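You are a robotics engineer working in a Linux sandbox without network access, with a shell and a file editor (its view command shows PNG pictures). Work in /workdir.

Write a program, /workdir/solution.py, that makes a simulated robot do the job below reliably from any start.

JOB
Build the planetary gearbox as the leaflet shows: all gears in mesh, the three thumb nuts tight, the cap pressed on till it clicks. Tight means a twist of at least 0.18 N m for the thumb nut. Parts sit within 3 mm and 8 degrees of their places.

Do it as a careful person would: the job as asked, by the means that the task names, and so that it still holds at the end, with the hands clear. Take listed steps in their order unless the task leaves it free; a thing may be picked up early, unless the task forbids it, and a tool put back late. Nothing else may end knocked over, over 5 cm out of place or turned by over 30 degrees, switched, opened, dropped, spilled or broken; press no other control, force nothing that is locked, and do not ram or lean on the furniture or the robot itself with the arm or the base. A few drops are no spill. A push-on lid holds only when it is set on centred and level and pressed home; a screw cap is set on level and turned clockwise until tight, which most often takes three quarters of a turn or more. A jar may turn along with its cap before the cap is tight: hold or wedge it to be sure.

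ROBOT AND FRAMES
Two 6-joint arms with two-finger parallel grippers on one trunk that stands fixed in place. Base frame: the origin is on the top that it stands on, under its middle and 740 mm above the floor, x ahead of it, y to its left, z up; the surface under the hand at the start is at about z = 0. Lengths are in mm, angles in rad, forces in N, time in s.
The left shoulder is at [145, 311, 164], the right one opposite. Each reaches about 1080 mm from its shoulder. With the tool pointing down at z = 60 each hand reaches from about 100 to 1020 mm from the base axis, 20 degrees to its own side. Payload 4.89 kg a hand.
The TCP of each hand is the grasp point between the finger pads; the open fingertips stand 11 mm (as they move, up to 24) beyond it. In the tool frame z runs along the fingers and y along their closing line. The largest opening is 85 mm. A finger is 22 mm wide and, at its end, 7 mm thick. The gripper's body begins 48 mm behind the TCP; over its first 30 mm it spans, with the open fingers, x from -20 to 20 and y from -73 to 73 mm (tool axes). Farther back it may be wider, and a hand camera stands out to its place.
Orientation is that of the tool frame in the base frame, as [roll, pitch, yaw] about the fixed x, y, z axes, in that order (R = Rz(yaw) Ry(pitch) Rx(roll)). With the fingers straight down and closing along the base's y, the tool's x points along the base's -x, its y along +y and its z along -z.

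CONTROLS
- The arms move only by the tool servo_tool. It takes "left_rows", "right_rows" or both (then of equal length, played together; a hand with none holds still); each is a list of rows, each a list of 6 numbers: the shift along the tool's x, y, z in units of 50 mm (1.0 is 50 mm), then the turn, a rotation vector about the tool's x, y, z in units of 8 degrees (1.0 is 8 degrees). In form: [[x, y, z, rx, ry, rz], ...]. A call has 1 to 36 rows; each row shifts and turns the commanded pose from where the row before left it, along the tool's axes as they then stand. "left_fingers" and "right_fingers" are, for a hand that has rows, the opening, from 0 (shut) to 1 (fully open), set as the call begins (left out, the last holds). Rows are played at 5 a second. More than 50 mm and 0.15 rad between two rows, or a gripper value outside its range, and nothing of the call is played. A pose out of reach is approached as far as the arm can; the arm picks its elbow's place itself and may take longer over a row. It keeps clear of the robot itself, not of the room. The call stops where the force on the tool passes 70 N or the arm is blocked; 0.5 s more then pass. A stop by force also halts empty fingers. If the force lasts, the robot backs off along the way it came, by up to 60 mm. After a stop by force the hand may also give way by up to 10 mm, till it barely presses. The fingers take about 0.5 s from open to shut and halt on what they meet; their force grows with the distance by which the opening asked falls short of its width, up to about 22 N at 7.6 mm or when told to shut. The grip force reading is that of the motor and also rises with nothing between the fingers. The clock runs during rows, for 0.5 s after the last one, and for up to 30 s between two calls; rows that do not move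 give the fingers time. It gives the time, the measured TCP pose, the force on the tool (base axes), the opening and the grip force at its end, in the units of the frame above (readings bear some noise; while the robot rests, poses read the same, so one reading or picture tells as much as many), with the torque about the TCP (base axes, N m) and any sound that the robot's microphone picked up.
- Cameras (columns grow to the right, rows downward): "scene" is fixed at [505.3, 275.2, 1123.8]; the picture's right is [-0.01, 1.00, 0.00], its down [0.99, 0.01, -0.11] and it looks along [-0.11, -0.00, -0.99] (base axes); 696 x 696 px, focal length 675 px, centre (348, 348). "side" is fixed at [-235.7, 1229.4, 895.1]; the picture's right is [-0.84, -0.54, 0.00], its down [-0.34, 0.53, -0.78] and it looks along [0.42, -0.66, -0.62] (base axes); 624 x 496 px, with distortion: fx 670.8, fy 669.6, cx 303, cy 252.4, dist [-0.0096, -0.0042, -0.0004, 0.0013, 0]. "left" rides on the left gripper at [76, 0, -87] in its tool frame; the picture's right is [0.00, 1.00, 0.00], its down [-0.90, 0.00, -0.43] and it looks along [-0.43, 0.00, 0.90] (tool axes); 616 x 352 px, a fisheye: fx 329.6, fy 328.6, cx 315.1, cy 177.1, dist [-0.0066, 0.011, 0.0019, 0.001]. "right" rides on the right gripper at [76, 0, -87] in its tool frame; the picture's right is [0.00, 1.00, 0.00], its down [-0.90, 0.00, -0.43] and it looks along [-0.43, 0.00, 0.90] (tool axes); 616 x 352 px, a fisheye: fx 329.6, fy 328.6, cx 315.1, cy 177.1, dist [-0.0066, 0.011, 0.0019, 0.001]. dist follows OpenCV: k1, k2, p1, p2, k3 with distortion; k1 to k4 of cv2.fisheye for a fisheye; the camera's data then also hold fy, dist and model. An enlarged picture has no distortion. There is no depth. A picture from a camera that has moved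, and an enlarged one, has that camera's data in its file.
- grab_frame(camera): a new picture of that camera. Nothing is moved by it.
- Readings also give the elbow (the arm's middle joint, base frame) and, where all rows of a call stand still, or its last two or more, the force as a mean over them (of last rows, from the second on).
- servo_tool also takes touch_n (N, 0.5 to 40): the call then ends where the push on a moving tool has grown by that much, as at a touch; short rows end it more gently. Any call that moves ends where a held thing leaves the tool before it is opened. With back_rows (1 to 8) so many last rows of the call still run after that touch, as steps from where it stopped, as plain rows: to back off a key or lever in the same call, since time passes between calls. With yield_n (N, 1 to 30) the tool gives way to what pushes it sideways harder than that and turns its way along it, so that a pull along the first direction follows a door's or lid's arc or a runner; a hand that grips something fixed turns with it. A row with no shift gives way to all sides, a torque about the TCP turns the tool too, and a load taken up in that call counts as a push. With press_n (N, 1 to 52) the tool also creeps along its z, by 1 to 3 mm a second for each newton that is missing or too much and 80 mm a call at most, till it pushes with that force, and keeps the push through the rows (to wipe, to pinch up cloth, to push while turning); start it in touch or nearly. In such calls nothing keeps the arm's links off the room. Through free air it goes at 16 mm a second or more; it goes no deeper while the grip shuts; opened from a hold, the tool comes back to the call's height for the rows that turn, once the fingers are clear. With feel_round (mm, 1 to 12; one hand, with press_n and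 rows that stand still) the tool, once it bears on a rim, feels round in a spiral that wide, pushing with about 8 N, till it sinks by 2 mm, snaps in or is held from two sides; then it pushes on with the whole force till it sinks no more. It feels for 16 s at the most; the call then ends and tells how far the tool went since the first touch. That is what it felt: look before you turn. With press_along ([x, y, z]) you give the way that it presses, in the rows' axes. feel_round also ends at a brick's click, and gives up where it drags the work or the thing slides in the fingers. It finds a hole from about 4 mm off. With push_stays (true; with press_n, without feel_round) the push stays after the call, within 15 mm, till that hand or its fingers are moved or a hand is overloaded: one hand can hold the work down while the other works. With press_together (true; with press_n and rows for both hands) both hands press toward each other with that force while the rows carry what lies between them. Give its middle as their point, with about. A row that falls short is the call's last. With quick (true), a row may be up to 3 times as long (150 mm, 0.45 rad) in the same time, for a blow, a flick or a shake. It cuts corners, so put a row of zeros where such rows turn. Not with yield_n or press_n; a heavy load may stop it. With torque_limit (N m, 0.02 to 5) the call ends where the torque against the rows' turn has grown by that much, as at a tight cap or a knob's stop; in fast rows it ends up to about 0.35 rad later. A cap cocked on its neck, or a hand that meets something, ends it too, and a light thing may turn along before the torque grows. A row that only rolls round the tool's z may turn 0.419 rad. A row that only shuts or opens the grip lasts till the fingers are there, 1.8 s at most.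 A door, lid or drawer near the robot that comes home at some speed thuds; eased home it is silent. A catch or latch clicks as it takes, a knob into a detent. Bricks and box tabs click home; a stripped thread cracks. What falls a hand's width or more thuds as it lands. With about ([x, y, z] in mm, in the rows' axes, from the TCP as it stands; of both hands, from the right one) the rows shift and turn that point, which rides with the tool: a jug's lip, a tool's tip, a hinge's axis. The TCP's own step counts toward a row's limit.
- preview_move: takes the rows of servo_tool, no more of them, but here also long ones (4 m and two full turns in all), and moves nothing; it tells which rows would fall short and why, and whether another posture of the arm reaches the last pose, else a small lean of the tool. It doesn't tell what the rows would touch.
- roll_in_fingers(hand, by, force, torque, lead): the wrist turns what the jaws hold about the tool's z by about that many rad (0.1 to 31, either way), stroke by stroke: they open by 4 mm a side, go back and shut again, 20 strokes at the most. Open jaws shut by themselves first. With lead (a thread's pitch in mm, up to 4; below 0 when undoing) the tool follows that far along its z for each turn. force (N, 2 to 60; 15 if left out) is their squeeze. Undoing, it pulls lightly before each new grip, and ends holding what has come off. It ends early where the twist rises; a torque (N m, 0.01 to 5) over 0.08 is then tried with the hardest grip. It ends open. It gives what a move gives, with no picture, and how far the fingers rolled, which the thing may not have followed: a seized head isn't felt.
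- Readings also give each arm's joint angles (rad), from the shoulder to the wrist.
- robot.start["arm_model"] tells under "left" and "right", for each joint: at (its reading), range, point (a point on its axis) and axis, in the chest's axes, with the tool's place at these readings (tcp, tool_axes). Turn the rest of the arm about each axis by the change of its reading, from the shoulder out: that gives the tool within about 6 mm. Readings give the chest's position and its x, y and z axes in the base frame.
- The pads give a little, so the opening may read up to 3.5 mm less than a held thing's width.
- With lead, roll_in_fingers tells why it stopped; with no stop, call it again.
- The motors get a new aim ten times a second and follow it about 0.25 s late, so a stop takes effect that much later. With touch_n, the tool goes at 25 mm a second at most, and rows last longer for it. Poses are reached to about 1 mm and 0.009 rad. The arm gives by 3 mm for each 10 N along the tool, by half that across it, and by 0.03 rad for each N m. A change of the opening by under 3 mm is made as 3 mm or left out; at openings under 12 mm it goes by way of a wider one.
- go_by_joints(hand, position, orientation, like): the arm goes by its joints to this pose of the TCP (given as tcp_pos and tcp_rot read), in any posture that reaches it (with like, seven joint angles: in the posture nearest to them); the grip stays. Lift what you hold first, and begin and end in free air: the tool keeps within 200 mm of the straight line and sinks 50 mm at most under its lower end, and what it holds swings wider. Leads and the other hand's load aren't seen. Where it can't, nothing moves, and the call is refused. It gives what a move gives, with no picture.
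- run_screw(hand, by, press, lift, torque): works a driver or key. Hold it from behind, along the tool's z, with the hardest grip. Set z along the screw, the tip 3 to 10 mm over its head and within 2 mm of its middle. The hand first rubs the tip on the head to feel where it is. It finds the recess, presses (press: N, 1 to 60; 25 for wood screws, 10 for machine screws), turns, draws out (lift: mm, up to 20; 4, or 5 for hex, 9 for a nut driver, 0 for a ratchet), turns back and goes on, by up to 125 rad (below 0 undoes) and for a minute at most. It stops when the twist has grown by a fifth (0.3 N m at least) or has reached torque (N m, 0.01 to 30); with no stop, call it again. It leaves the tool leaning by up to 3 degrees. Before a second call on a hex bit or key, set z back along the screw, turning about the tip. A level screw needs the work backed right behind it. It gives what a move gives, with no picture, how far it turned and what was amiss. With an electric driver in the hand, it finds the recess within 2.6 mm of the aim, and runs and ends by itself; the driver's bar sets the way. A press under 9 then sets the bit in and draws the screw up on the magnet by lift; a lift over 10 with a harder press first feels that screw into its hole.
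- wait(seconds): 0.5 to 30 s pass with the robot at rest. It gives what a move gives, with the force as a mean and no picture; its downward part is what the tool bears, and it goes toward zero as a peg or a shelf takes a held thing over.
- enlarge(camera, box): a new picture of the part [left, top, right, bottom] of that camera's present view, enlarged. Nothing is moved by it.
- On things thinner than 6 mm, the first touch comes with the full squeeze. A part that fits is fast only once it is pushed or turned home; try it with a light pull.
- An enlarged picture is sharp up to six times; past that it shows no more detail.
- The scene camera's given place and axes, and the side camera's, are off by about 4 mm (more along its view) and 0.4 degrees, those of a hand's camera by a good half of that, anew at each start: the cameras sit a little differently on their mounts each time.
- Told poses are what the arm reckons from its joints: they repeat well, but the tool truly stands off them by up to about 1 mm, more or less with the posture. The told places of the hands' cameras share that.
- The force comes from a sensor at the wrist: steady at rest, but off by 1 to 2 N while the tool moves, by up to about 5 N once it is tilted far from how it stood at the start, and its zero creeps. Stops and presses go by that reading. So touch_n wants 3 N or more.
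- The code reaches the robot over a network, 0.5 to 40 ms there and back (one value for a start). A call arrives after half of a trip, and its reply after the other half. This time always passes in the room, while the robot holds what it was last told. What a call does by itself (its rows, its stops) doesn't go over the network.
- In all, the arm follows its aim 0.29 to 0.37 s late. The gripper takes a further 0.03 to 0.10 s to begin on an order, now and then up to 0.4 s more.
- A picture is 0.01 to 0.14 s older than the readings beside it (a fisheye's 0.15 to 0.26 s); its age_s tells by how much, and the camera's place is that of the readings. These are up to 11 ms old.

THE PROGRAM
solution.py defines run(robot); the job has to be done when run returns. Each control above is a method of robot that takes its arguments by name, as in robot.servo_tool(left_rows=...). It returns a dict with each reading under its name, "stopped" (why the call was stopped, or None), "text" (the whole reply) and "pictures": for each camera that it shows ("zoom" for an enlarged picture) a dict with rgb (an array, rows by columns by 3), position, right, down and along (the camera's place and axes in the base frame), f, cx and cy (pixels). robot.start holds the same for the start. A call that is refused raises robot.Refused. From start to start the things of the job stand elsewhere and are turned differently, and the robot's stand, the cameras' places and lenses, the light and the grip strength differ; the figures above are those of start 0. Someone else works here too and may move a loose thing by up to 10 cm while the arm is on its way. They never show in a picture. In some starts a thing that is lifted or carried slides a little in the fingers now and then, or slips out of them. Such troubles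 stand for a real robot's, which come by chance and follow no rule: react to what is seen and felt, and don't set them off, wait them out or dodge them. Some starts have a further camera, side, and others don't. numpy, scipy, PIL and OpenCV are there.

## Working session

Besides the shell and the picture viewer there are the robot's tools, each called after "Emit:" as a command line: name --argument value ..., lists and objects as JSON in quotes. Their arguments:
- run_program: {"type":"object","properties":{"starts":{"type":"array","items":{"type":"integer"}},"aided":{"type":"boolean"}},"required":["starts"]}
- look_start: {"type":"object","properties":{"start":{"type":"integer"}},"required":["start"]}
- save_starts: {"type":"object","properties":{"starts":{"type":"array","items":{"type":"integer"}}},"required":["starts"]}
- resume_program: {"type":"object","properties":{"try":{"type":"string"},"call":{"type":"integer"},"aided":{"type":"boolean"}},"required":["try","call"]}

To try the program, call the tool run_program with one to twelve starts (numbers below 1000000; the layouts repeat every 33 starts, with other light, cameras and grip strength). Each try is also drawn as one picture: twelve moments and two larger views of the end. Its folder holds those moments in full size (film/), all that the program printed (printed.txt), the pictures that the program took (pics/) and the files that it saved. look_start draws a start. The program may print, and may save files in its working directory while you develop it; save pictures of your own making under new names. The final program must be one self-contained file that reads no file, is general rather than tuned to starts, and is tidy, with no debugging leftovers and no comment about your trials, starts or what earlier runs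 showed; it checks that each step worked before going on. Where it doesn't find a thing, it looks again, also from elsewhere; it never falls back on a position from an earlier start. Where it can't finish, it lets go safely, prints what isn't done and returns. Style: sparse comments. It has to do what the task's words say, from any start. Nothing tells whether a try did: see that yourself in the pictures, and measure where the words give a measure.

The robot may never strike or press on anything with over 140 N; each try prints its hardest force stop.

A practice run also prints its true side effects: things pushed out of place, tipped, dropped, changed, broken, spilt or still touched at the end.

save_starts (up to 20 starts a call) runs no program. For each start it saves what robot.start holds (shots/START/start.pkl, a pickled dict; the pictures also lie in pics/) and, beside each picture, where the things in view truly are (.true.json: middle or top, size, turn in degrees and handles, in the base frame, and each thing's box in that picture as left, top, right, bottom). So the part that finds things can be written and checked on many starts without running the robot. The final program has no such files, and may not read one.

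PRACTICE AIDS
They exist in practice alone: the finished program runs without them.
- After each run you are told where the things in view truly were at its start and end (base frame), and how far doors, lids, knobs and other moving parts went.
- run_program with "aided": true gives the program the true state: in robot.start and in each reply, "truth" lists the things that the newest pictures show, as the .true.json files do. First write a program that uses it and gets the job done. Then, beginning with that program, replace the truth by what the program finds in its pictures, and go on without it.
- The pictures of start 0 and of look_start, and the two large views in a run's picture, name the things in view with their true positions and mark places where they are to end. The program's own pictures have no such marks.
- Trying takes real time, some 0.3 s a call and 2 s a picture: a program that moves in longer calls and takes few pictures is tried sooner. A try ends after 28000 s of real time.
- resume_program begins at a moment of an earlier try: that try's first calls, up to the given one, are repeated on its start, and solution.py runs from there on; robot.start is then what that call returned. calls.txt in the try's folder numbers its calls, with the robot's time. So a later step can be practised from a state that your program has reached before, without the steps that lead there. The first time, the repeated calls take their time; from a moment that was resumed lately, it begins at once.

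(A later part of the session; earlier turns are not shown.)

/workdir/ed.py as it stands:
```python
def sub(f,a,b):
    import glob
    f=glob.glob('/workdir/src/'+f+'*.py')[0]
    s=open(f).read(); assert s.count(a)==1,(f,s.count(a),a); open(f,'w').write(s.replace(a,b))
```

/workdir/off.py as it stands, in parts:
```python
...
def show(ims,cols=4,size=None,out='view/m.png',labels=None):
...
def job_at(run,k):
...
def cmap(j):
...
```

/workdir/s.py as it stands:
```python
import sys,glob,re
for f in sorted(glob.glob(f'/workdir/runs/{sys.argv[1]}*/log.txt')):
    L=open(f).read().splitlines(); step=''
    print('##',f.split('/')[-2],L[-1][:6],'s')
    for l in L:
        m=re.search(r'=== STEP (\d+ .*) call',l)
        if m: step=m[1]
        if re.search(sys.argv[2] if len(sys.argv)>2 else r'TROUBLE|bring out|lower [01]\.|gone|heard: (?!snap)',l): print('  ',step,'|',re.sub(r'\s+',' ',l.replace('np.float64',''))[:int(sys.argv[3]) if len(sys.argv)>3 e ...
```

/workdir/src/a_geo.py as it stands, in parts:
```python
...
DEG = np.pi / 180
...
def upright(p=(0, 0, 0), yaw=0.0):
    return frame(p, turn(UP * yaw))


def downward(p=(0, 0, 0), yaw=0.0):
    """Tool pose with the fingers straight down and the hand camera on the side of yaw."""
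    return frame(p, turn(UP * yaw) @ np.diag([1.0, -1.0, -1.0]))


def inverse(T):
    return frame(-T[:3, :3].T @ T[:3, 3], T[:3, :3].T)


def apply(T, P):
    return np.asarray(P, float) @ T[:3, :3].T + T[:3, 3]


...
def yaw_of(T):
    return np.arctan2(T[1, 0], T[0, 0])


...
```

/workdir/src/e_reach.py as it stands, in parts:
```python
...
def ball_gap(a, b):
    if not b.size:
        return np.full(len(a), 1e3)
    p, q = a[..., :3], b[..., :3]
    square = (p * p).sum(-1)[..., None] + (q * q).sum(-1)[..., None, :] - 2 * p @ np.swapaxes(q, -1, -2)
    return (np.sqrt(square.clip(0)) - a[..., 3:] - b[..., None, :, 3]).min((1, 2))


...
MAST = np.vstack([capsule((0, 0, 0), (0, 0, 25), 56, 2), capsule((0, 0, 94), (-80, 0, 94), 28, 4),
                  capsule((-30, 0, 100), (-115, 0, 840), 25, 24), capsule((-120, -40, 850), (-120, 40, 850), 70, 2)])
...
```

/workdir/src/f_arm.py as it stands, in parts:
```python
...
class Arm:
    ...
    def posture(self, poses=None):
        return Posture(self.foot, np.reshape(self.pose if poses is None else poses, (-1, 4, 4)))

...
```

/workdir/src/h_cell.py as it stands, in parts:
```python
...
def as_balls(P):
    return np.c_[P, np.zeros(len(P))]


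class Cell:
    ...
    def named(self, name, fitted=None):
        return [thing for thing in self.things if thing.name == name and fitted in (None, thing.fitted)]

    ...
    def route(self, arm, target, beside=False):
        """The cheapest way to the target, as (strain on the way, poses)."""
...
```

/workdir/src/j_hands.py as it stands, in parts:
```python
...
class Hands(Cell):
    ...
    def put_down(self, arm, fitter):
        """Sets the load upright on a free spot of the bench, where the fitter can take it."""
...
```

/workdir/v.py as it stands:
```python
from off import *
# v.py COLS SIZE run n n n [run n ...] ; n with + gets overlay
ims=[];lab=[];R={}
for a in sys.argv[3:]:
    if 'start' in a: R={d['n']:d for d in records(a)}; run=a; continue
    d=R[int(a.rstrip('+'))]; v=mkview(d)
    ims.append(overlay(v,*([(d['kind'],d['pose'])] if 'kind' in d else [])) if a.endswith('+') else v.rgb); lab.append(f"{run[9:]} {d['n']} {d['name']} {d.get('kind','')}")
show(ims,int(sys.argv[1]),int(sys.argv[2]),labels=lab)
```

```bash
cd /workdir && python3 -c "
from ed import sub
sub('k_','self.put_down(arm, {arm, fitter})','self.put_down(arm, fitter)')
" && python3 s.py 016 'TROUBLE|bring out|fetch.*cost ([1-9]|0\.[89])|force on|gone' 190
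```

```text
## 016_start0   417  s
   0 bearing |  338 fetch bearing left [359.79 600.42 -3.82] cost 1.29 unavoidable 0.16 [(1.29), (2.64), (85.81), (107.73)]
   0 bearing |  382 TROUBLE the bearing is not where it was seen
   0 bearing |  387 fetch bearing left [442.86 595.52 -2.3 ] cost 2.64 unavoidable 0.16 [(2.64), (107.73)]
   0 bearing |  387 bring out bearing left 0.28 [32. -0. 0.]
## 016_start10   392  s
   0 bearing |  346 fetch bearing right [178.86 445.17 -1.61] cost 2.43 unavoidable 0.16 [(6.26), (55.59), (193.8), (2.43)]
   0 bearing |  347 bring out bearing left 0.43 [ 0. 48. -0.]
## 016_start11  1189  s
   0 bearing |  377 play right 8 {'touch_n': 5} [167. -40.8 71.1] err [-0.05 0.2 4.01] F [0. 0.6 1. ] w 0.0 stopped in row 8 (right hand): the force on the tool changed by as much as was asked; the command
   10 planet |  1154 fetch planet left [ 151.34 -531.31 0.02] cost 19.84 unavoidable 0.4 [(19.84), (27.22)]
   10 planet |  1155 bring out planet right 0.2 [16. 27.71 -0. ]
## 016_start12  2571  s
   0 bearing |  401 play left 8 {'touch_n': 5} [236.6 177.9 70.6] err [-0.36 0.11 4.3 ] F [0. 0.1 1. ] w 0.0 stopped in row 8 (left hand): the force on the tool changed by as much as was asked; the command
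   5 planet |  767 TROUBLE the left arm did not get there: stopped in row 25 (left hand): the held thing left the tool; the commanded pose is now the measured one
   13 bearing |  1401 play left 16 {'touch_n': 9} [236. 176.9 133.2] err [-0.01 -0.25 1.95] F [-0.1 1. 0.4] w 27.5 stopped in row 16 (left hand): the force on the tool changed by as much as was asked; the c
   13 bearing |  1452 play left 8 {'touch_n': 5} [235.5 176.8 136.3] err [-0.81 -0.17 4.43] F [0. 0.6 0.2] w 15.1 stopped in row 7 (left hand): the force on the tool changed by as much as was asked; the com
   14 nut |  1504 play left 7 {'touch_n': 4} [296.6 178.9 136.4] err [0.41 0.19 6.25] F [0.5 0.8 0.2] w 25.7 stopped in row 3 (left hand): the force on the tool changed by as much as was asked; the comm
   15 nut |  1780 play left 7 {'touch_n': 4} [207.5 231.1 136.7] err [-0.11 0.44 6.17] F [-0.2 1.6 -0.3] w 25.7 stopped in row 3 (left hand): the force on the tool changed by as much as was asked; the c
   16 nut |  2105 play left 7 {'touch_n': 4} [204.1 127. 136.5] err [-0.63 -0.11 6.36] F [ 0. 0.9 -0.4] w 25.7 stopped in row 4 (left hand): the force on the tool changed by as much as was asked; the co
   17 crank |  2414 TROUBLE the fingers missed the crank
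   17 crank |  2434 TROUBLE the crank is not where it was seen
   18 cap |  2552 play left 8 {'touch_n': 5} [235.8 176.8 161.7] err [-0.02 0.58 5.99] F [0. 0.5 0.7] w 0.0 stopped in row 7 (left hand): the force on the tool changed by as much as was asked; the comma
## 016_start2   360  s
   0 bearing |  319 fetch bearing left [455.68 484.56 -0.97] cost 2.59 unavoidable 0.22 [(2.59), (5.64), (31.85), (48.48)]
   0 bearing |  319 bring out bearing left 0.27 [30.91 -8.28 0. ]
## 016_start3  1487  s
    |  141 gone nut [ 567.76 -277.21 -2.17]
   0 bearing |  408 play left 9 {'touch_n': 5} [411.4 -11.5 71. ] err [-0.2 -0.64 4.45] F [ 0.7 -0.2 0.9] w 0.0 stopped in row 9 (left hand): the force on the tool changed by as much as was asked; the comm
   5 planet |  837 play right 12 {'touch_n': 9} [383.5 -8.7 100.1] err [ 0.2 -0.3 12.77] F [ 0.1 -0.5 -0.6] w 16.0 stopped in row 9 (right hand): the force on the tool changed by as much as was asked; the
   5 planet |  863 play right 3 {'touch_n': 9} [383.5 -7.7 92.8] err [0.2 0.7 5.47] F [1. 0.2 1.3] w 16.0 stopped in row 3 (right hand): the force on the tool changed by as much as was asked; the commande
   7 ring |  1037 TROUBLE the left arm did not get there: stopped in row 6 (left hand): the held thing left the tool; the commanded pose is now the measured one
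   8 planet |  1153 play right 12 {'touch_n': 9} [429.4 9.3 120.4] err [-0.13 -0.9 10.73] F [-0.2 -0.8 1.6] w 15.7 stopped in row 10 (right hand): the force on the tool changed by as much as was asked; th
   9 planet |  1233 TROUBLE the left arm did not get there: stopped in row 14 (left hand): the held thing left the tool; the commanded pose is now the measured one
   12 lid |  1445 fetch lid left [625.07 360.12 -1.2 ] cost 5.78 unavoidable 0.15 [(5.78), (17.57)]
   12 lid |  1445 bring out lid left 0.69 [12.42 46.36 -0. ]
   12 lid |  1450 play left 15 {'left_fingers': 0.6} [572.3 463.4 241.3] err [-63.94 104.21 151.17] F [-1.3 0.8 -0.5] w 51.5 stopped in row 9 (left hand): the force on the tool passed its limit at 70 N 
   12 lid |  1450 TROUBLE the left arm cannot work there
   12 lid |  1451 fetch lid left [625.07 360.12 -1.2 ] cost 5.78 unavoidable 0.15 [(5.78), (17.57)]
   12 lid |  1452 bring out lid right 0.72 [ -0. -32. 0.]
   12 lid |  1465 TROUBLE the lid has been moved
   12 lid |  1468 fetch lid left [622.57 339.26 0.31] cost 5.73 unavoidable 0.15 [(5.73), (11.77)]
   12 lid |  1468 bring out lid right 0.97 [ -8.28 -30.91 0. ]
## 016_start4   345  s
   0 bearing |  301 fetch bearing right [380.77 419.48 -3.82] cost 1.54 unavoidable 0.23 [(1.55), (4.68), (1.54), (5.11)]
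   0 bearing |  302 bring out bearing left 0.1 [15.45 -4.14 0. ]
## 016_start5   374  s
   0 bearing |  330 fetch bearing left [489.36 411.91 -1.69] cost 1.65 unavoidable 0.21 [(5.68), (1.65), (39.63), (8.52)]
   0 bearing |  330 bring out bearing left 0.18 [ 8. -13.86 0. ]
## 016_start6   569  s
   0 bearing |  392 play right 9 {'touch_n': 5} [316.3 -95.7 70.7] err [-0.79 0.46 4.14] F [ 0.3 -0.5 0.7] w 0.0 stopped in row 9 (right hand): the force on the tool changed by as much as was asked; the co
   1 output carrier |  412 gone cap [ 92.43 -308.96 0.95]
   2 ring |  517 TROUBLE the ring does not sit in the fingers as it did
   2 ring |  525 TROUBLE the ring does not sit in the fingers as it did
   2 ring |  535 TROUBLE the ring does not sit in the fingers as it did
   2 ring |  542 TROUBLE the ring does not sit in the fingers as it did
   2 ring |  550 TROUBLE the ring does not sit in the fingers as it did
   2 ring |  557 TROUBLE the ring does not sit in the fingers as it did
   2 ring |  566 TROUBLE the ring does not sit in the fingers as it did
## 016_start7  1281  s
    |  154 gone nut [ 345.36 -227.63 -0.01]
   0 bearing |  411 TROUBLE the bearing did not go in
   0 bearing |  455 play left 8 {'touch_n': 5} [368.9 17.5 70.8] err [-0.25 0.24 4.01] F [-0.2 -0.2 0.9] w 0.0 stopped in row 8 (left hand): the force on the tool changed by as much as was asked; the comma
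   3 planet |  640 gone cap [ 238.64 -221.23 -3.68]
   12 lid |  1251 fetch lid left [580.42 346.69 0.68] cost 5.3 unavoidable 0.13 [(5.3), (6.23)]
   12 lid |  1251 bring out lid left 0.33 [ 16. -27.71 0. ]
## 016_start8  1201  s
   0 bearing |  395 play right 8 {'touch_n': 5} [211.1 -38.8 71.1] err [ 0.03 -0.52 4.53] F [0.9 0.4 1.3] w 0.0 stopped in row 7 (right hand): the force on the tool changed by as much as was asked; the com
   8 planet |  1035 play left 4 {'left_fingers': 0.2647058823529412} [229.3 -62.5 112. ] err [ 0.05 -0.47 1.55] F [0.2 0.2 1.2] w 20.0 stopped in row 1 (left hand): the force on the tool passed its limit 
   10 planet |  1169 fetch planet left [ 218.64 -458.64 0.99] cost 1.76 unavoidable 0.26 [(1.76), (19.48)]
   10 planet |  1169 bring out planet right 0.2 [-8.28 30.91 0. ]
## 016_start9   378  s
   0 bearing |  334 fetch bearing left [385.51 562.96 -1.84] cost 2.09 unavoidable 0.18 [(2.09), (5.69), (62.66), (81.84)]
   0 bearing |  334 bring out bearing left 0.29 [32. -0. 0.]
```

```bash
cd /workdir && grep -n -A22 '=== STEP 8' runs/016_start8/log.txt | cut -c1-10 >/dev/null; awk '/=== STEP 8/,/=== STEP 9/' runs/016_start8/log.txt | tail -22 | cut -c1-420; echo; awk '/=== STEP 2/,0' runs/016_start6/log.txt | cut -c1-300 | head -40
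```

```text
 1006 locate 120 planet 0.77 0.77 moved [-1.69  0.04  0.32] free z 0.08 tilt 0.01 [ 186.07 -205.16    0.01] 24.71
 1008   play left 15 {'touch_n': 6} [ 186.3 -205.7   51.7] err [ 0.23 -0.54 -0.18] F [0.2 0.1 0.2] w 28.8  hardest press of base, trunk or arm so far: 57 N
 1010 locate 121 planet 0.73 0.72 moved [0.26 0.12 0.33] free z 0.47 tilt 0.28 [ 186.33 -205.04    0.34] 24.75
 1012   play left 7 {'touch_n': 6} [ 186.2 -205.3   35. ] err [-0.13 -0.26 -0.5 ] F [0.6 0.2 0.4] w 28.8  hardest press of base, trunk or arm so far: 57 N
 1014   play left 4 {'left_fingers': 0.0} [ 186.2 -205.3   35. ] err [-0.12 -0.23 -0.44] F [0.4 0.  0.5] w 16.0  hardest press of base, trunk or arm so far: 57 N
 1016   play left 9 {} [ 186.2 -205.1  110.4] err [-0.1  -0.    0.01] F [ 0.6  0.  -0.5] w 16.0  hardest press of base, trunk or arm so far: 57 N
 1018 hold 122 planet 0.56 0.56 [-0.17  0.06  0.05 -0.07 -0.06  0.06] [-0.31  0.08  0.28 -0.14  0.12 -0.02]
 1018 travel left [228.41 -62.16 168.15] yaw 124.33 extra 0.0 17
 1022   play left 19 {} [228.  -61.9 168.3] err [-0.41  0.26  0.15] F [ 0.3 -0.4 -0.1] w 16.0  hardest press of base, trunk or arm so far: 57 N
 1024 hold 123 planet 0.59 0.58 [-0.08 -0.06  0.16  0.06  0.03  0.13] [-0.18 -0.06  0.33  0.13  0.04  0.23]
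 1027 gearbox 124 0.57 [211.84 -37.37   0.5 ] -85.04 moved [0.42 0.36 0.22]
 1027   turn middle carrier 0.07 0.7 343
 1027   turn middle carrier -0.01 0.7 343
 1027   host middle carrier 0.84 [ 0.56 -0.17  0.03] -0.05 c 0.42
 1029   play left 4 {} [229.2 -62.3 134.2] err [-0.06 -0.34  0.64] F [0.5 0.1 0. ] w 16.0  hardest press of base, trunk or arm so far: 57 N
 1033   play left 12 {'touch_n': 9} [229.2 -62.5 111.1] err [-0.06 -0.54  0.74] F [ 0.1 -0.1  0. ] w 16.0  hardest press of base, trunk or arm so far: 57 N
 1033   lower 0 left [-0.06 -0.54 -0.06]
 1035   play left 4 {'left_fingers': 0.2647058823529412} [229.3 -62.5 112. ] err [ 0.05 -0.47  1.55] F [0.2 0.2 1.2] w 20.0 stopped in row 1 (left hand): the force on the tool passed its limit at 70 N (the readings are from after the stop); the commanded pose is now the measured one hardest press of base, trunk or arm so far: 57 N | stops so far: 1, the hardest at 70 N | stopped in row 1 (left hand): the force on the
 1039   play left 8 {} [229.2 -62.4 161.9] err [-0.1  0.1 -0.1] F [ 0.3 -0.2 -0.6] w 20.0  hardest press of base, trunk or arm so far: 57 N | stops so far: 1, the hardest at 70 N
 1041 gearbox 125 0.62 [211.95 -37.88   0.37] -85.05 moved [ 0.11 -0.51 -0.13]
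 1043 inspect 126 planet 0.76 [-0.02  0.03  0.06] [ 0.01 -0.02  0.06]
 1043 === STEP 9 planet call 274

  464 === STEP 2 ring call 123
  464 fetch ring right [141.49  21.44  -2.97] cost 0.08 unavoidable 0.15 [np.float64(0.12), np.float64(0.49), np.float64(0.08), np.float64(0.44)]
  464 travel right [114.81 -18.91  98.83] yaw -33.54 extra 0.0 47
  475   play right 36 {'right_fingers': 0.3052941176470588} [164.2  18.3 128.7] err [0.57 0.84 0.31] F [ 0.4 -0.4  0.3] w 25.6  
  480   play right 13 {'right_fingers': 0.3052941176470588} [115.2 -18.7  99.6] err [0.39 0.21 0.77] F [-0.3 -0.5  0.1] w 25.6  
  485 locate 68 ring 0.8 0.79 moved [0.62 4.56 3.03] free z 0.11 tilt 0.1 [142.11  26.     0.06] 116.71
  489   play right 13 {'touch_n': 6} [115.6 -13.8  58.3] err [0.12 0.74 0.72] F [0.2 0.1 0.4] w 25.6  
  491 locate 69 ring 0.78 0.78 moved [ 0.    0.12 -0.2 ] free z -0.15 tilt 0.06 [142.11  26.12  -0.15] 116.71
  495   play right 9 {'touch_n': 6} [115.7 -13.8  32.7] err [0.22 0.62 0.22] F [-0.3 -0.3  0. ] w 25.6  
  498   play right 4 {'right_fingers': 0.0} [115.7 -13.7  32.7] err [0.19 0.64 0.19] F [-0.4  0.1  0.3] w 12.8  
  505   play right 9 {} [115.5 -14.  107.4] err [-0.03  0.26 -0.13] F [-0.5  0.2 -1.1] w 12.8  
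  508 hold 70 ring 0.77 0.77 [ 0.1  -0.24 -0.12 -0.03 -0.18 -0.09] [ 0.11 -0.23 -0.15 -0.05 -0.19 -0.09]
  508 travel right [ 276.6  -122.86  181.94] yaw -56.13 extra 0.0 10
  514   play right 12 {} [ 276.3 -123.1  182.5] err [-0.3  -0.24  0.56] F [ 0.2 -0.1 -0.5] w 8.0  
  517 hold 71 ring 0.09 0.13 [-0.1   0.01  0.15 -0.14 -0.35 -0.15] [ 1.37  4.2   4.63 -0.37 -0.87 -0.42]
  517 TROUBLE the ring does not sit in the fingers as it did
  521   play right 4 {} [ 276.6 -122.8  200. ] err [0.04 0.09 0.  ] F [-0.4 -0.3 -0.9] w 8.0  
  521 travel right [ 276.6  -122.86  181.94] yaw -56.13 extra 0.0 1
  523   play right 3 {} [ 276.5 -123.1  181.9] err [-0.1  -0.24 -0.04] F [-0.3  0.1 -0.9] w 8.0  
  525 hold 72 ring 0.1 0.14 [-0.13  0.03  0.12 -0.16 -0.37 -0.08] [ 1.28  4.05  4.48 -0.56 -1.01 -0.31]
  525 TROUBLE the ring does not sit in the fingers as it did
  528   play right 5 {} [ 276.7 -122.8  199.8] err [ 0.11  0.09 -0.2 ] F [-0.8 -0.4 -0.9] w 8.0  
  528 travel right [ 276.6  -122.86  181.94] yaw -56.13 extra 0.0 1
  532   play right 3 {} [ 276.5 -122.7  182.6] err [-0.1   0.16  0.66] F [-0.1 -0.4 -0.8] w 8.0  
  535 hold 73 ring 0.09 0.14 [-0.03  0.07  0.16 -0.05 -0.41 -0.22] [ 1.23  3.99  4.76 -0.4  -0.83 -0.2 ]
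  535 TROUBLE the ring does not sit in the fingers as it did
  537   play right 4 {} [ 276.6 -122.9  199.9] err [ 0.01 -0.06 -0.1 ] F [-0.7 -0.3 -1.4] w 8.0  
  537 travel right [ 276.6  -122.86  181.94] yaw -56.13 extra 0.0 1
  540   play right 3 {} [ 276.6 -122.6  181.9] err [-0.    0.26 -0.04] F [-0.1 -0.5 -0.4] w 8.0  
  542 hold 74 ring 0.09 0.14 [-0.08  0.07  0.13 -0.04 -0.31 -0.18] [ 1.43  4.11  4.4  -0.6  -1.11 -0.42]
  542 TROUBLE the ring does not sit in the fingers as it did
  545   play right 5 {} [ 276.7 -122.7  200. ] err [0.1  0.13 0.  ] F [ 0.1 -0.3 -1.5] w 8.0  
  545 travel right [ 276.6  -122.86  181.94] yaw -56.13 extra 0.0 1
  547   play right 3 {} [ 276.7 -122.6  181.8] err [ 0.1   0.26 -0.14] F [-0.2 -0.4 -0.6] w 8.0  
  550 hold 75 ring 0.1 0.14 [-0.06 -0.02  0.21 -0.08 -0.3  -0.12] [ 1.46  4.1   4.4  -0.59 -1.26 -0.5 ]
  550 TROUBLE the ring does not sit in the fingers as it did
  553   play right 5 {} [ 276.7 -122.7  200. ] err [0.09 0.13 0.  ] F [ 0.1 -0.1 -0.9] w 8.0  
  553 travel right [ 276.6  -122.86  181.94] yaw -56.13 extra 0.0 1
  555   play right 3 {} [ 277.  -122.7  182.2] err [0.4  0.16 0.26] F [ 0.  -0.3 -0.5] w 8.0  
  557 hold 76 ring 0.09 0.14 [ 0.02  0.01  0.14 -0.07 -0.25 -0.24] [ 1.46  4.19  4.25 -0.55 -0.91 -0.4 ]
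```

```bash
cd /workdir && awk '/=== STEP 12/,0' runs/016_start3/log.txt | cut -c1-520 | head -12; ls runs/016_start3 runs/016_start3/film
```

```text
 1445 === STEP 12 lid call 389
 1445 fetch lid left [625.07 360.12  -1.2 ] cost 5.78 unavoidable 0.15 [np.float64(5.78), np.float64(17.57)]
 1445 bring out lid left 0.69 [12.42 46.36 -0.  ]
 1446 travel left [636.24 359.19  90.13] yaw 176.14 extra 1.13 13
 1450   play left 15 {'left_fingers': 0.6} [572.3 463.4 241.3] err [-63.94 104.21 151.17] F [-1.3  0.8 -0.5] w 51.5 stopped in row 9 (left hand): the force on the tool passed its limit at 70 N (the readings are from after the stop); the commanded pose is now the measured one stops so far: 1, the hardest at 70 N | stopped in row 9 (left hand): the force on the tool passed its limit at 70 N (the readings are from after the stop); the commanded pose is now the measured one
 1450 TROUBLE the left arm cannot work there
 1451   play right 6 {} [411.8 -11.4 201.1] err [-0.51  0.12  1.1 ] F [-0.7  0.5 -0.8] w 17.9  stops so far: 1, the hardest at 70 N
 1451 fetch lid left [625.07 360.12  -1.2 ] cost 5.78 unavoidable 0.15 [np.float64(5.78), np.float64(17.57)]
 1452 bring out lid right 0.72 [ -0. -32.   0.]
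 1452 travel right [618.1  358.67  94.08] yaw -169.23 extra 0.01 34
 1452 park left 0.0 [507.   565.24 390.  ]
 1455   play left 11 {} [506.4 565.6 390. ] err [-0.6   0.36  0.  ] F [-0.1  0.4  0. ] w 51.5  stops so far: 1, the hardest at 70 N
runs/016_start3:
calls.txt
film
film.png
log.txt
pics
printed.txt
solution.py
states.pkl
views.pkl

runs/016_start3/film:
00_0s.png
01_28s.png
02_65s.png
03_90s.png
04_119s.png
05_179s.png
06_225s.png
07_325s.png
08_407s.png
09_512s.png
10_712s.png
11_760s.png
```

```bash
cd /workdir && for f in runs/01[2-6]*/log.txt; do n=$(grep -n -m1 'hardest press' $f | cut -d: -f1); if [ -n "$n" ]; then echo "## $f"; sed -n "$((n-6)),$((n+2))p" $f | cut -c1-260; fi; done; python3 v.py 3 500 016_start6 69+ 70+ 71
```

```text
## runs/016_start8/log.txt
  942 locate 113 ring 0.77 0.77 moved [-0.14  0.08 -0.12] free z -0.02 tilt 0.13 [  1.38 234.75  -0.01] 52.89
  944   play right 9 {'touch_n': 6} [-45.8 240.7  32.1] err [ 0.95 -0.05 -0.52] F [0.9 0.1 0.7] w 25.6  
  946   play right 4 {'right_fingers': 0.0} [-45.8 240.7  32.1] err [ 0.83 -0.04 -0.45] F [1.1 0.1 0.5] w 12.8  
  950   play right 9 {} [-45.8 241.2 106.9] err [ 0.73  0.46 -0.6 ] F [ 1.5  0.2 -1.3] w 12.8  
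  952 hold 114 ring 0.72 0.72 [-0.05 -0.28 -0.05 -0.09 -0.26 -0.17] [-0.04 -0.28 -0.06 -0.1  -0.26 -0.17]
  952 travel right [215.98 -86.94 180.99] yaw 5.16 extra 0.0 26
  964   play right 28 {} [215.8 -87.1 181.7] err [-0.18 -0.16  0.71] F [ 0.9  0.5 -1.3] w 12.8  the left upper arm leant on something, up to 58 N | hardest press of base, trunk or arm so far: 57 N
  966 hold 115 ring 0.2 0.54 [-0.21 -0.01  0.3  -0.11  0.15 -0.05] [ 0.19  0.86 -0.65 -1.05  5.93 -0.64]
  969 gearbox 116 0.7 [211.48 -38.35   0.39] -84.84 moved [-0.17  0.01 -0.13]
```

View /workdir/view/m.png

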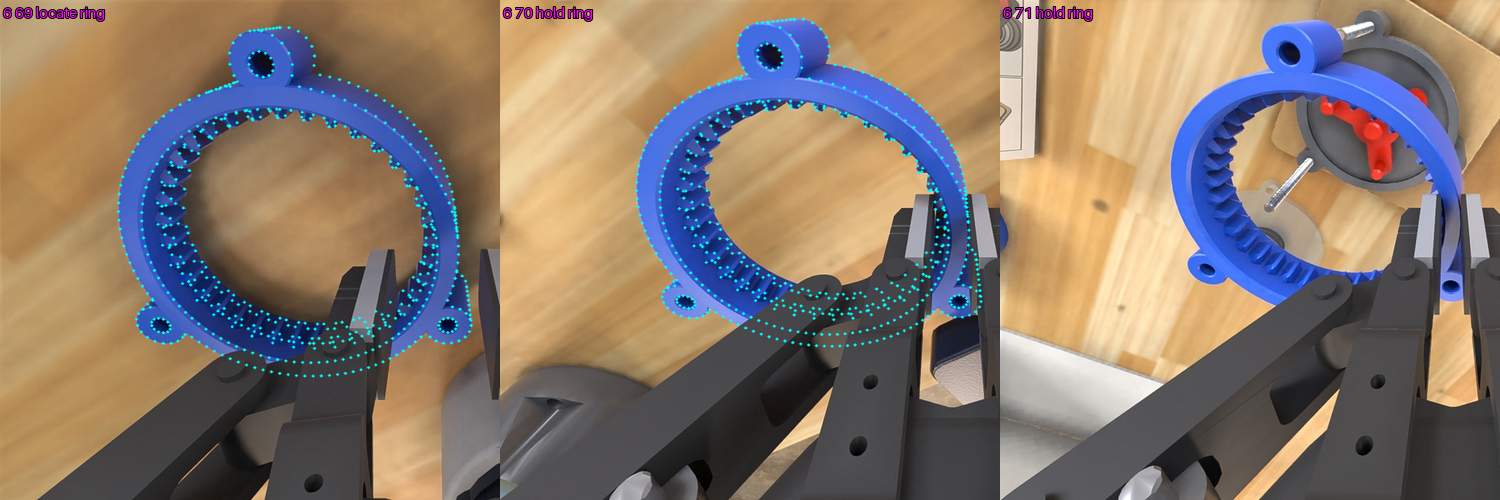

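View /workdir/runs/016_start8/film.png

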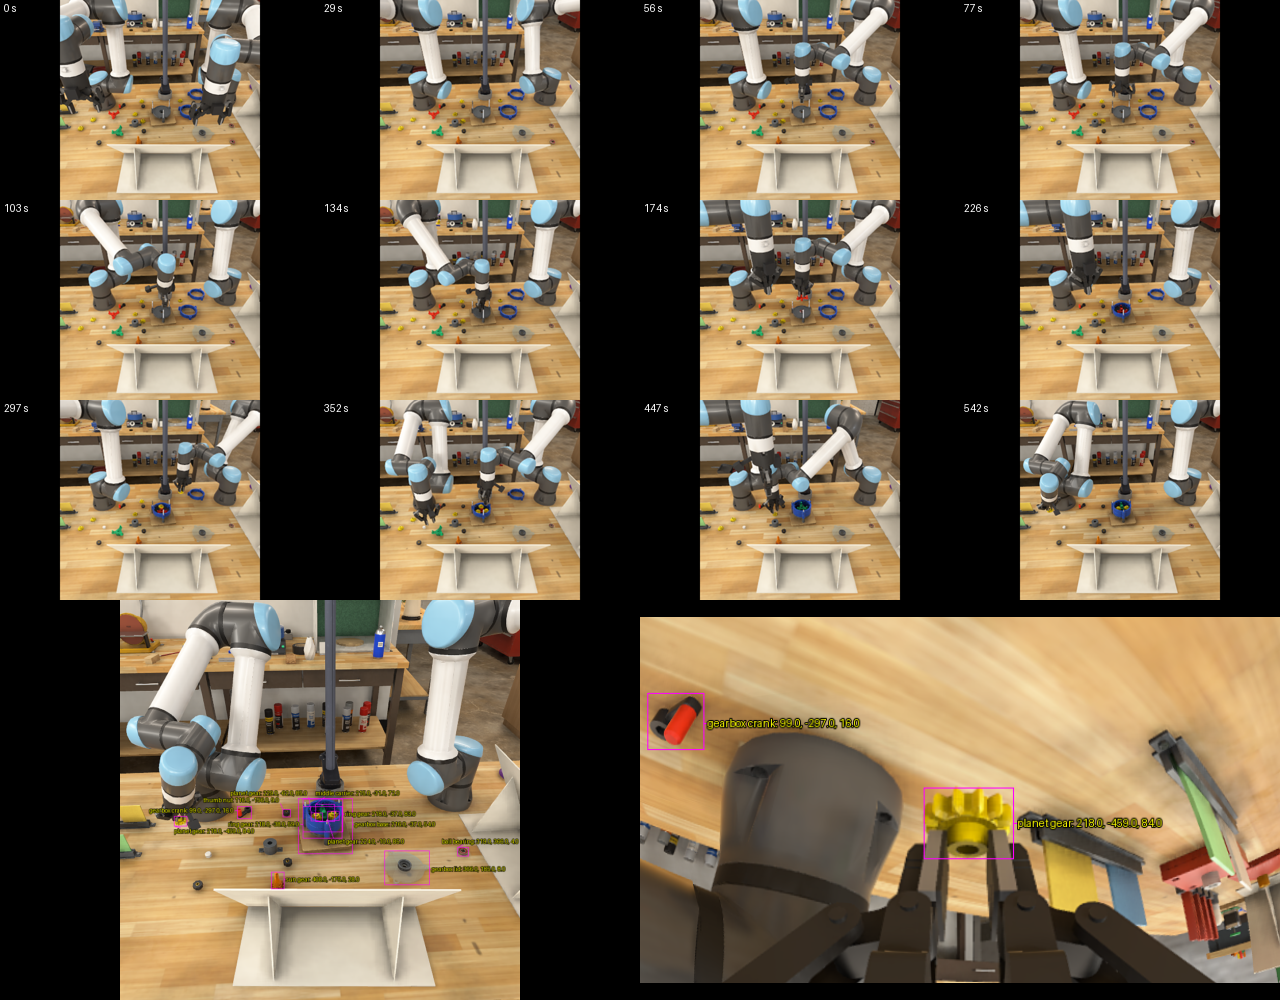

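```bash
cd /workdir && awk '/=== STEP 7/,/=== STEP 8/' runs/016_start8/log.txt | cut -c1-230 | head -16; grep -n "" runs/016_start8/calls.txt | sed -n '232,250p' | cut -c1-160; cat > t.py <<'E'
from off import *
j=job_at('016_start8',7)
for a in j.arms: print(a.name,a.goal[:3,3],yaw_of(a.goal)/DEG,a.posture().heading/DEG)
for t in j.things:
    if not t.fitted: print(t.name,t.place)
show([cmap(j)],1,1000)
E
python3 t.py
```

```text
  920 === STEP 7 ring call 232
  920 fetch ring right [  1.52 234.13  -0.48] cost 0.23 unavoidable 0.13 [np.float64(1.1), np.float64(0.23)]
  920 travel right [-46.63 240.02  98.83] yaw -97.11 extra 0.0 17
  920 park left 0.01 [467.03 655.   390.  ]
  924   play left 7 {} [466.9 654.2 391.8] err [-0.13 -0.8   1.8 ] F [ 0.1 -0.5 -0.2] w 22.8  
  930   play right 19 {'right_fingers': 0.3052941176470588} [-46.1 240.3  98.1] err [ 0.53  0.28 -0.73] F [1.2 0.1 0.2] w 25.6  
  935 locate 112 ring 0.79 0.79 moved [-0.    0.55  0.59] free z 0.15 tilt 0.07 [  1.51 234.67   0.11] 52.87
  940   play right 13 {'touch_n': 6} [-46.2 241.2  57.1] err [ 0.41  0.5  -0.64] F [1.5 0.2 0.3] w 25.6  
  942 locate 113 ring 0.77 0.77 moved [-0.14  0.08 -0.12] free z -0.02 tilt 0.13 [  1.38 234.75  -0.01] 52.89
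  944   play right 9 {'touch_n': 6} [-45.8 240.7  32.1] err [ 0.95 -0.05 -0.52] F [0.9 0.1 0.7] w 25.6  
  946   play right 4 {'right_fingers': 0.0} [-45.8 240.7  32.1] err [ 0.83 -0.04 -0.45] F [1.1 0.1 0.5] w 12.8  
  950   play right 9 {} [-45.8 241.2 106.9] err [ 0.73  0.46 -0.6 ] F [ 1.5  0.2 -1.3] w 12.8  
  952 hold 114 ring 0.72 0.72 [-0.05 -0.28 -0.05 -0.09 -0.26 -0.17] [-0.04 -0.28 -0.06 -0.1  -0.26 -0.17]
  952 travel right [215.98 -86.94 180.99] yaw 5.16 extra 0.0 26
  964   play right 28 {} [215.8 -87.1 181.7] err [-0.18 -0.16  0.71] F [ 0.9  0.5 -1.3] w 12.8  the left upper arm leant on something, up to 58 N | hardest press of base, trunk or arm so far: 57 N
  966 hold 115 ring 0.2 0.54 [-0.21 -0.01  0.3  -0.11  0.15 -0.05] [ 0.19  0.86 -0.65 -1.05  5.93 -0.64]
232:232 391.7 s enlarge
233:233 394.4 s servo_tool
234:234 398.9 s servo_tool
235:235 398.9 s preview_move
236:236 399.0 s enlarge
237:237 399.2 s enlarge
238:238 402.6 s servo_tool
239:239 402.6 s enlarge
240:240 405.2 s servo_tool
241:241 406.9 s servo_tool
242:242 409.4 s servo_tool
243:243 409.4 s enlarge
244:244 416.0 s servo_tool
245:245 416.1 s preview_move
246:246 416.1 s enlarge
247:247 416.2 s enlarge
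248:248 418.2 s servo_tool
249:249 423.5 s servo_tool
250:250 425.2 s servo_tool
left [527.5  469.07 390.12] 138.63817695056187 [22.55]
right [211.41 -38.74 151.88] -84.40755957349566 [49.13]
sun [ 410.66 -174.36    0.98]
lid [365.74 178.73   1.  ]
nut [ 336.66 -148.99   -1.12]
ring [  1.52 234.13  -0.48]
planet [ 187.76 -205.2    -0.31]
bearing [319.05 368.97  -1.66]
holder [ 277.5  -197.96    3.72]
nut [ 117.54 -155.9    -0.73]
planet [ 287.11 -514.84   -0.41]
planet [ 218.64 -458.64    0.99]
crank [  86.16 -286.2     1.76]
nut [ 402.08 -381.98    1.42]
cap [ 286.51 -380.23   -0.67]
```

View /workdir/runs/016_start8/film/10_447s.png

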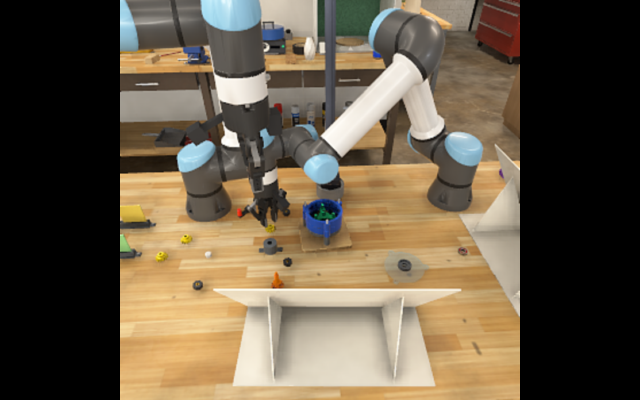

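```bash
cd /workdir && cat > t.py <<'E'
from off import *
j=job_at('016_start8',7); L,R=j.arms
L.goal=L.pose=downward((467,655,390),138.6*DEG+0.33); R.goal=R.pose=downward((-45.8,241.2,106.9),-97.11*DEG)
ring=j.named('ring',False)[0]; ring.pose=upright((1.4,234.7,75),52.89*DEG); R.load=ring; R.hold=inverse(R.pose)@ring.pose; R.width=12.8; R.opening=0
e,path=j.route(R,downward((215.98,-86.94,180.99),5.16*DEG))
B=L.posture().balls
for T in path[::2]:
    c=apply(T@R.hold,ring.shape.cloud)
    print(T[:3,3],ball_gap(B,as_balls(c)),ball_gap(MAST[None],as_balls(c)))
j=job_at('016_start3',12); L,R=j.arms
print(L.goal[:3,3],yaw_of(L.goal)/DEG)
show([cmap(j),np.array(Image.open('runs/016_start3/film/11_760s.png').convert('RGB'))],1,900)
E
python3 t.py
```

```text
[-45.8  241.2  125.47] [49.16] [124.36]
[-45.8  241.2  180.99] [40.08] [144.92]
[-35.2  236.19 180.99] [31.29] [146.77]
[-15.04 226.66 180.99] [16.81] [149.57]
[ 15.99 212.   180.99] [-0.32] [162.13]
[ 49.8  196.03 180.99] [-11.74] [166.02]
[ 75.9  183.7  180.99] [-16.75] [169.12]
[ 90.46 176.81 180.99] [-17.54] [170.73]
[100.35 163.17 180.99] [-10.9] [160.66]
[120.35 119.93 180.99] [21.67] [130.37]
[155.51  43.85 180.99] [92.51] [108.71]
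[190.68 -32.22 180.99] [170.51] [119.8]
[210.67 -75.46 180.99] [216.27] [136.23]
[506.98 565.28 389.95] 178.67287832469285
```

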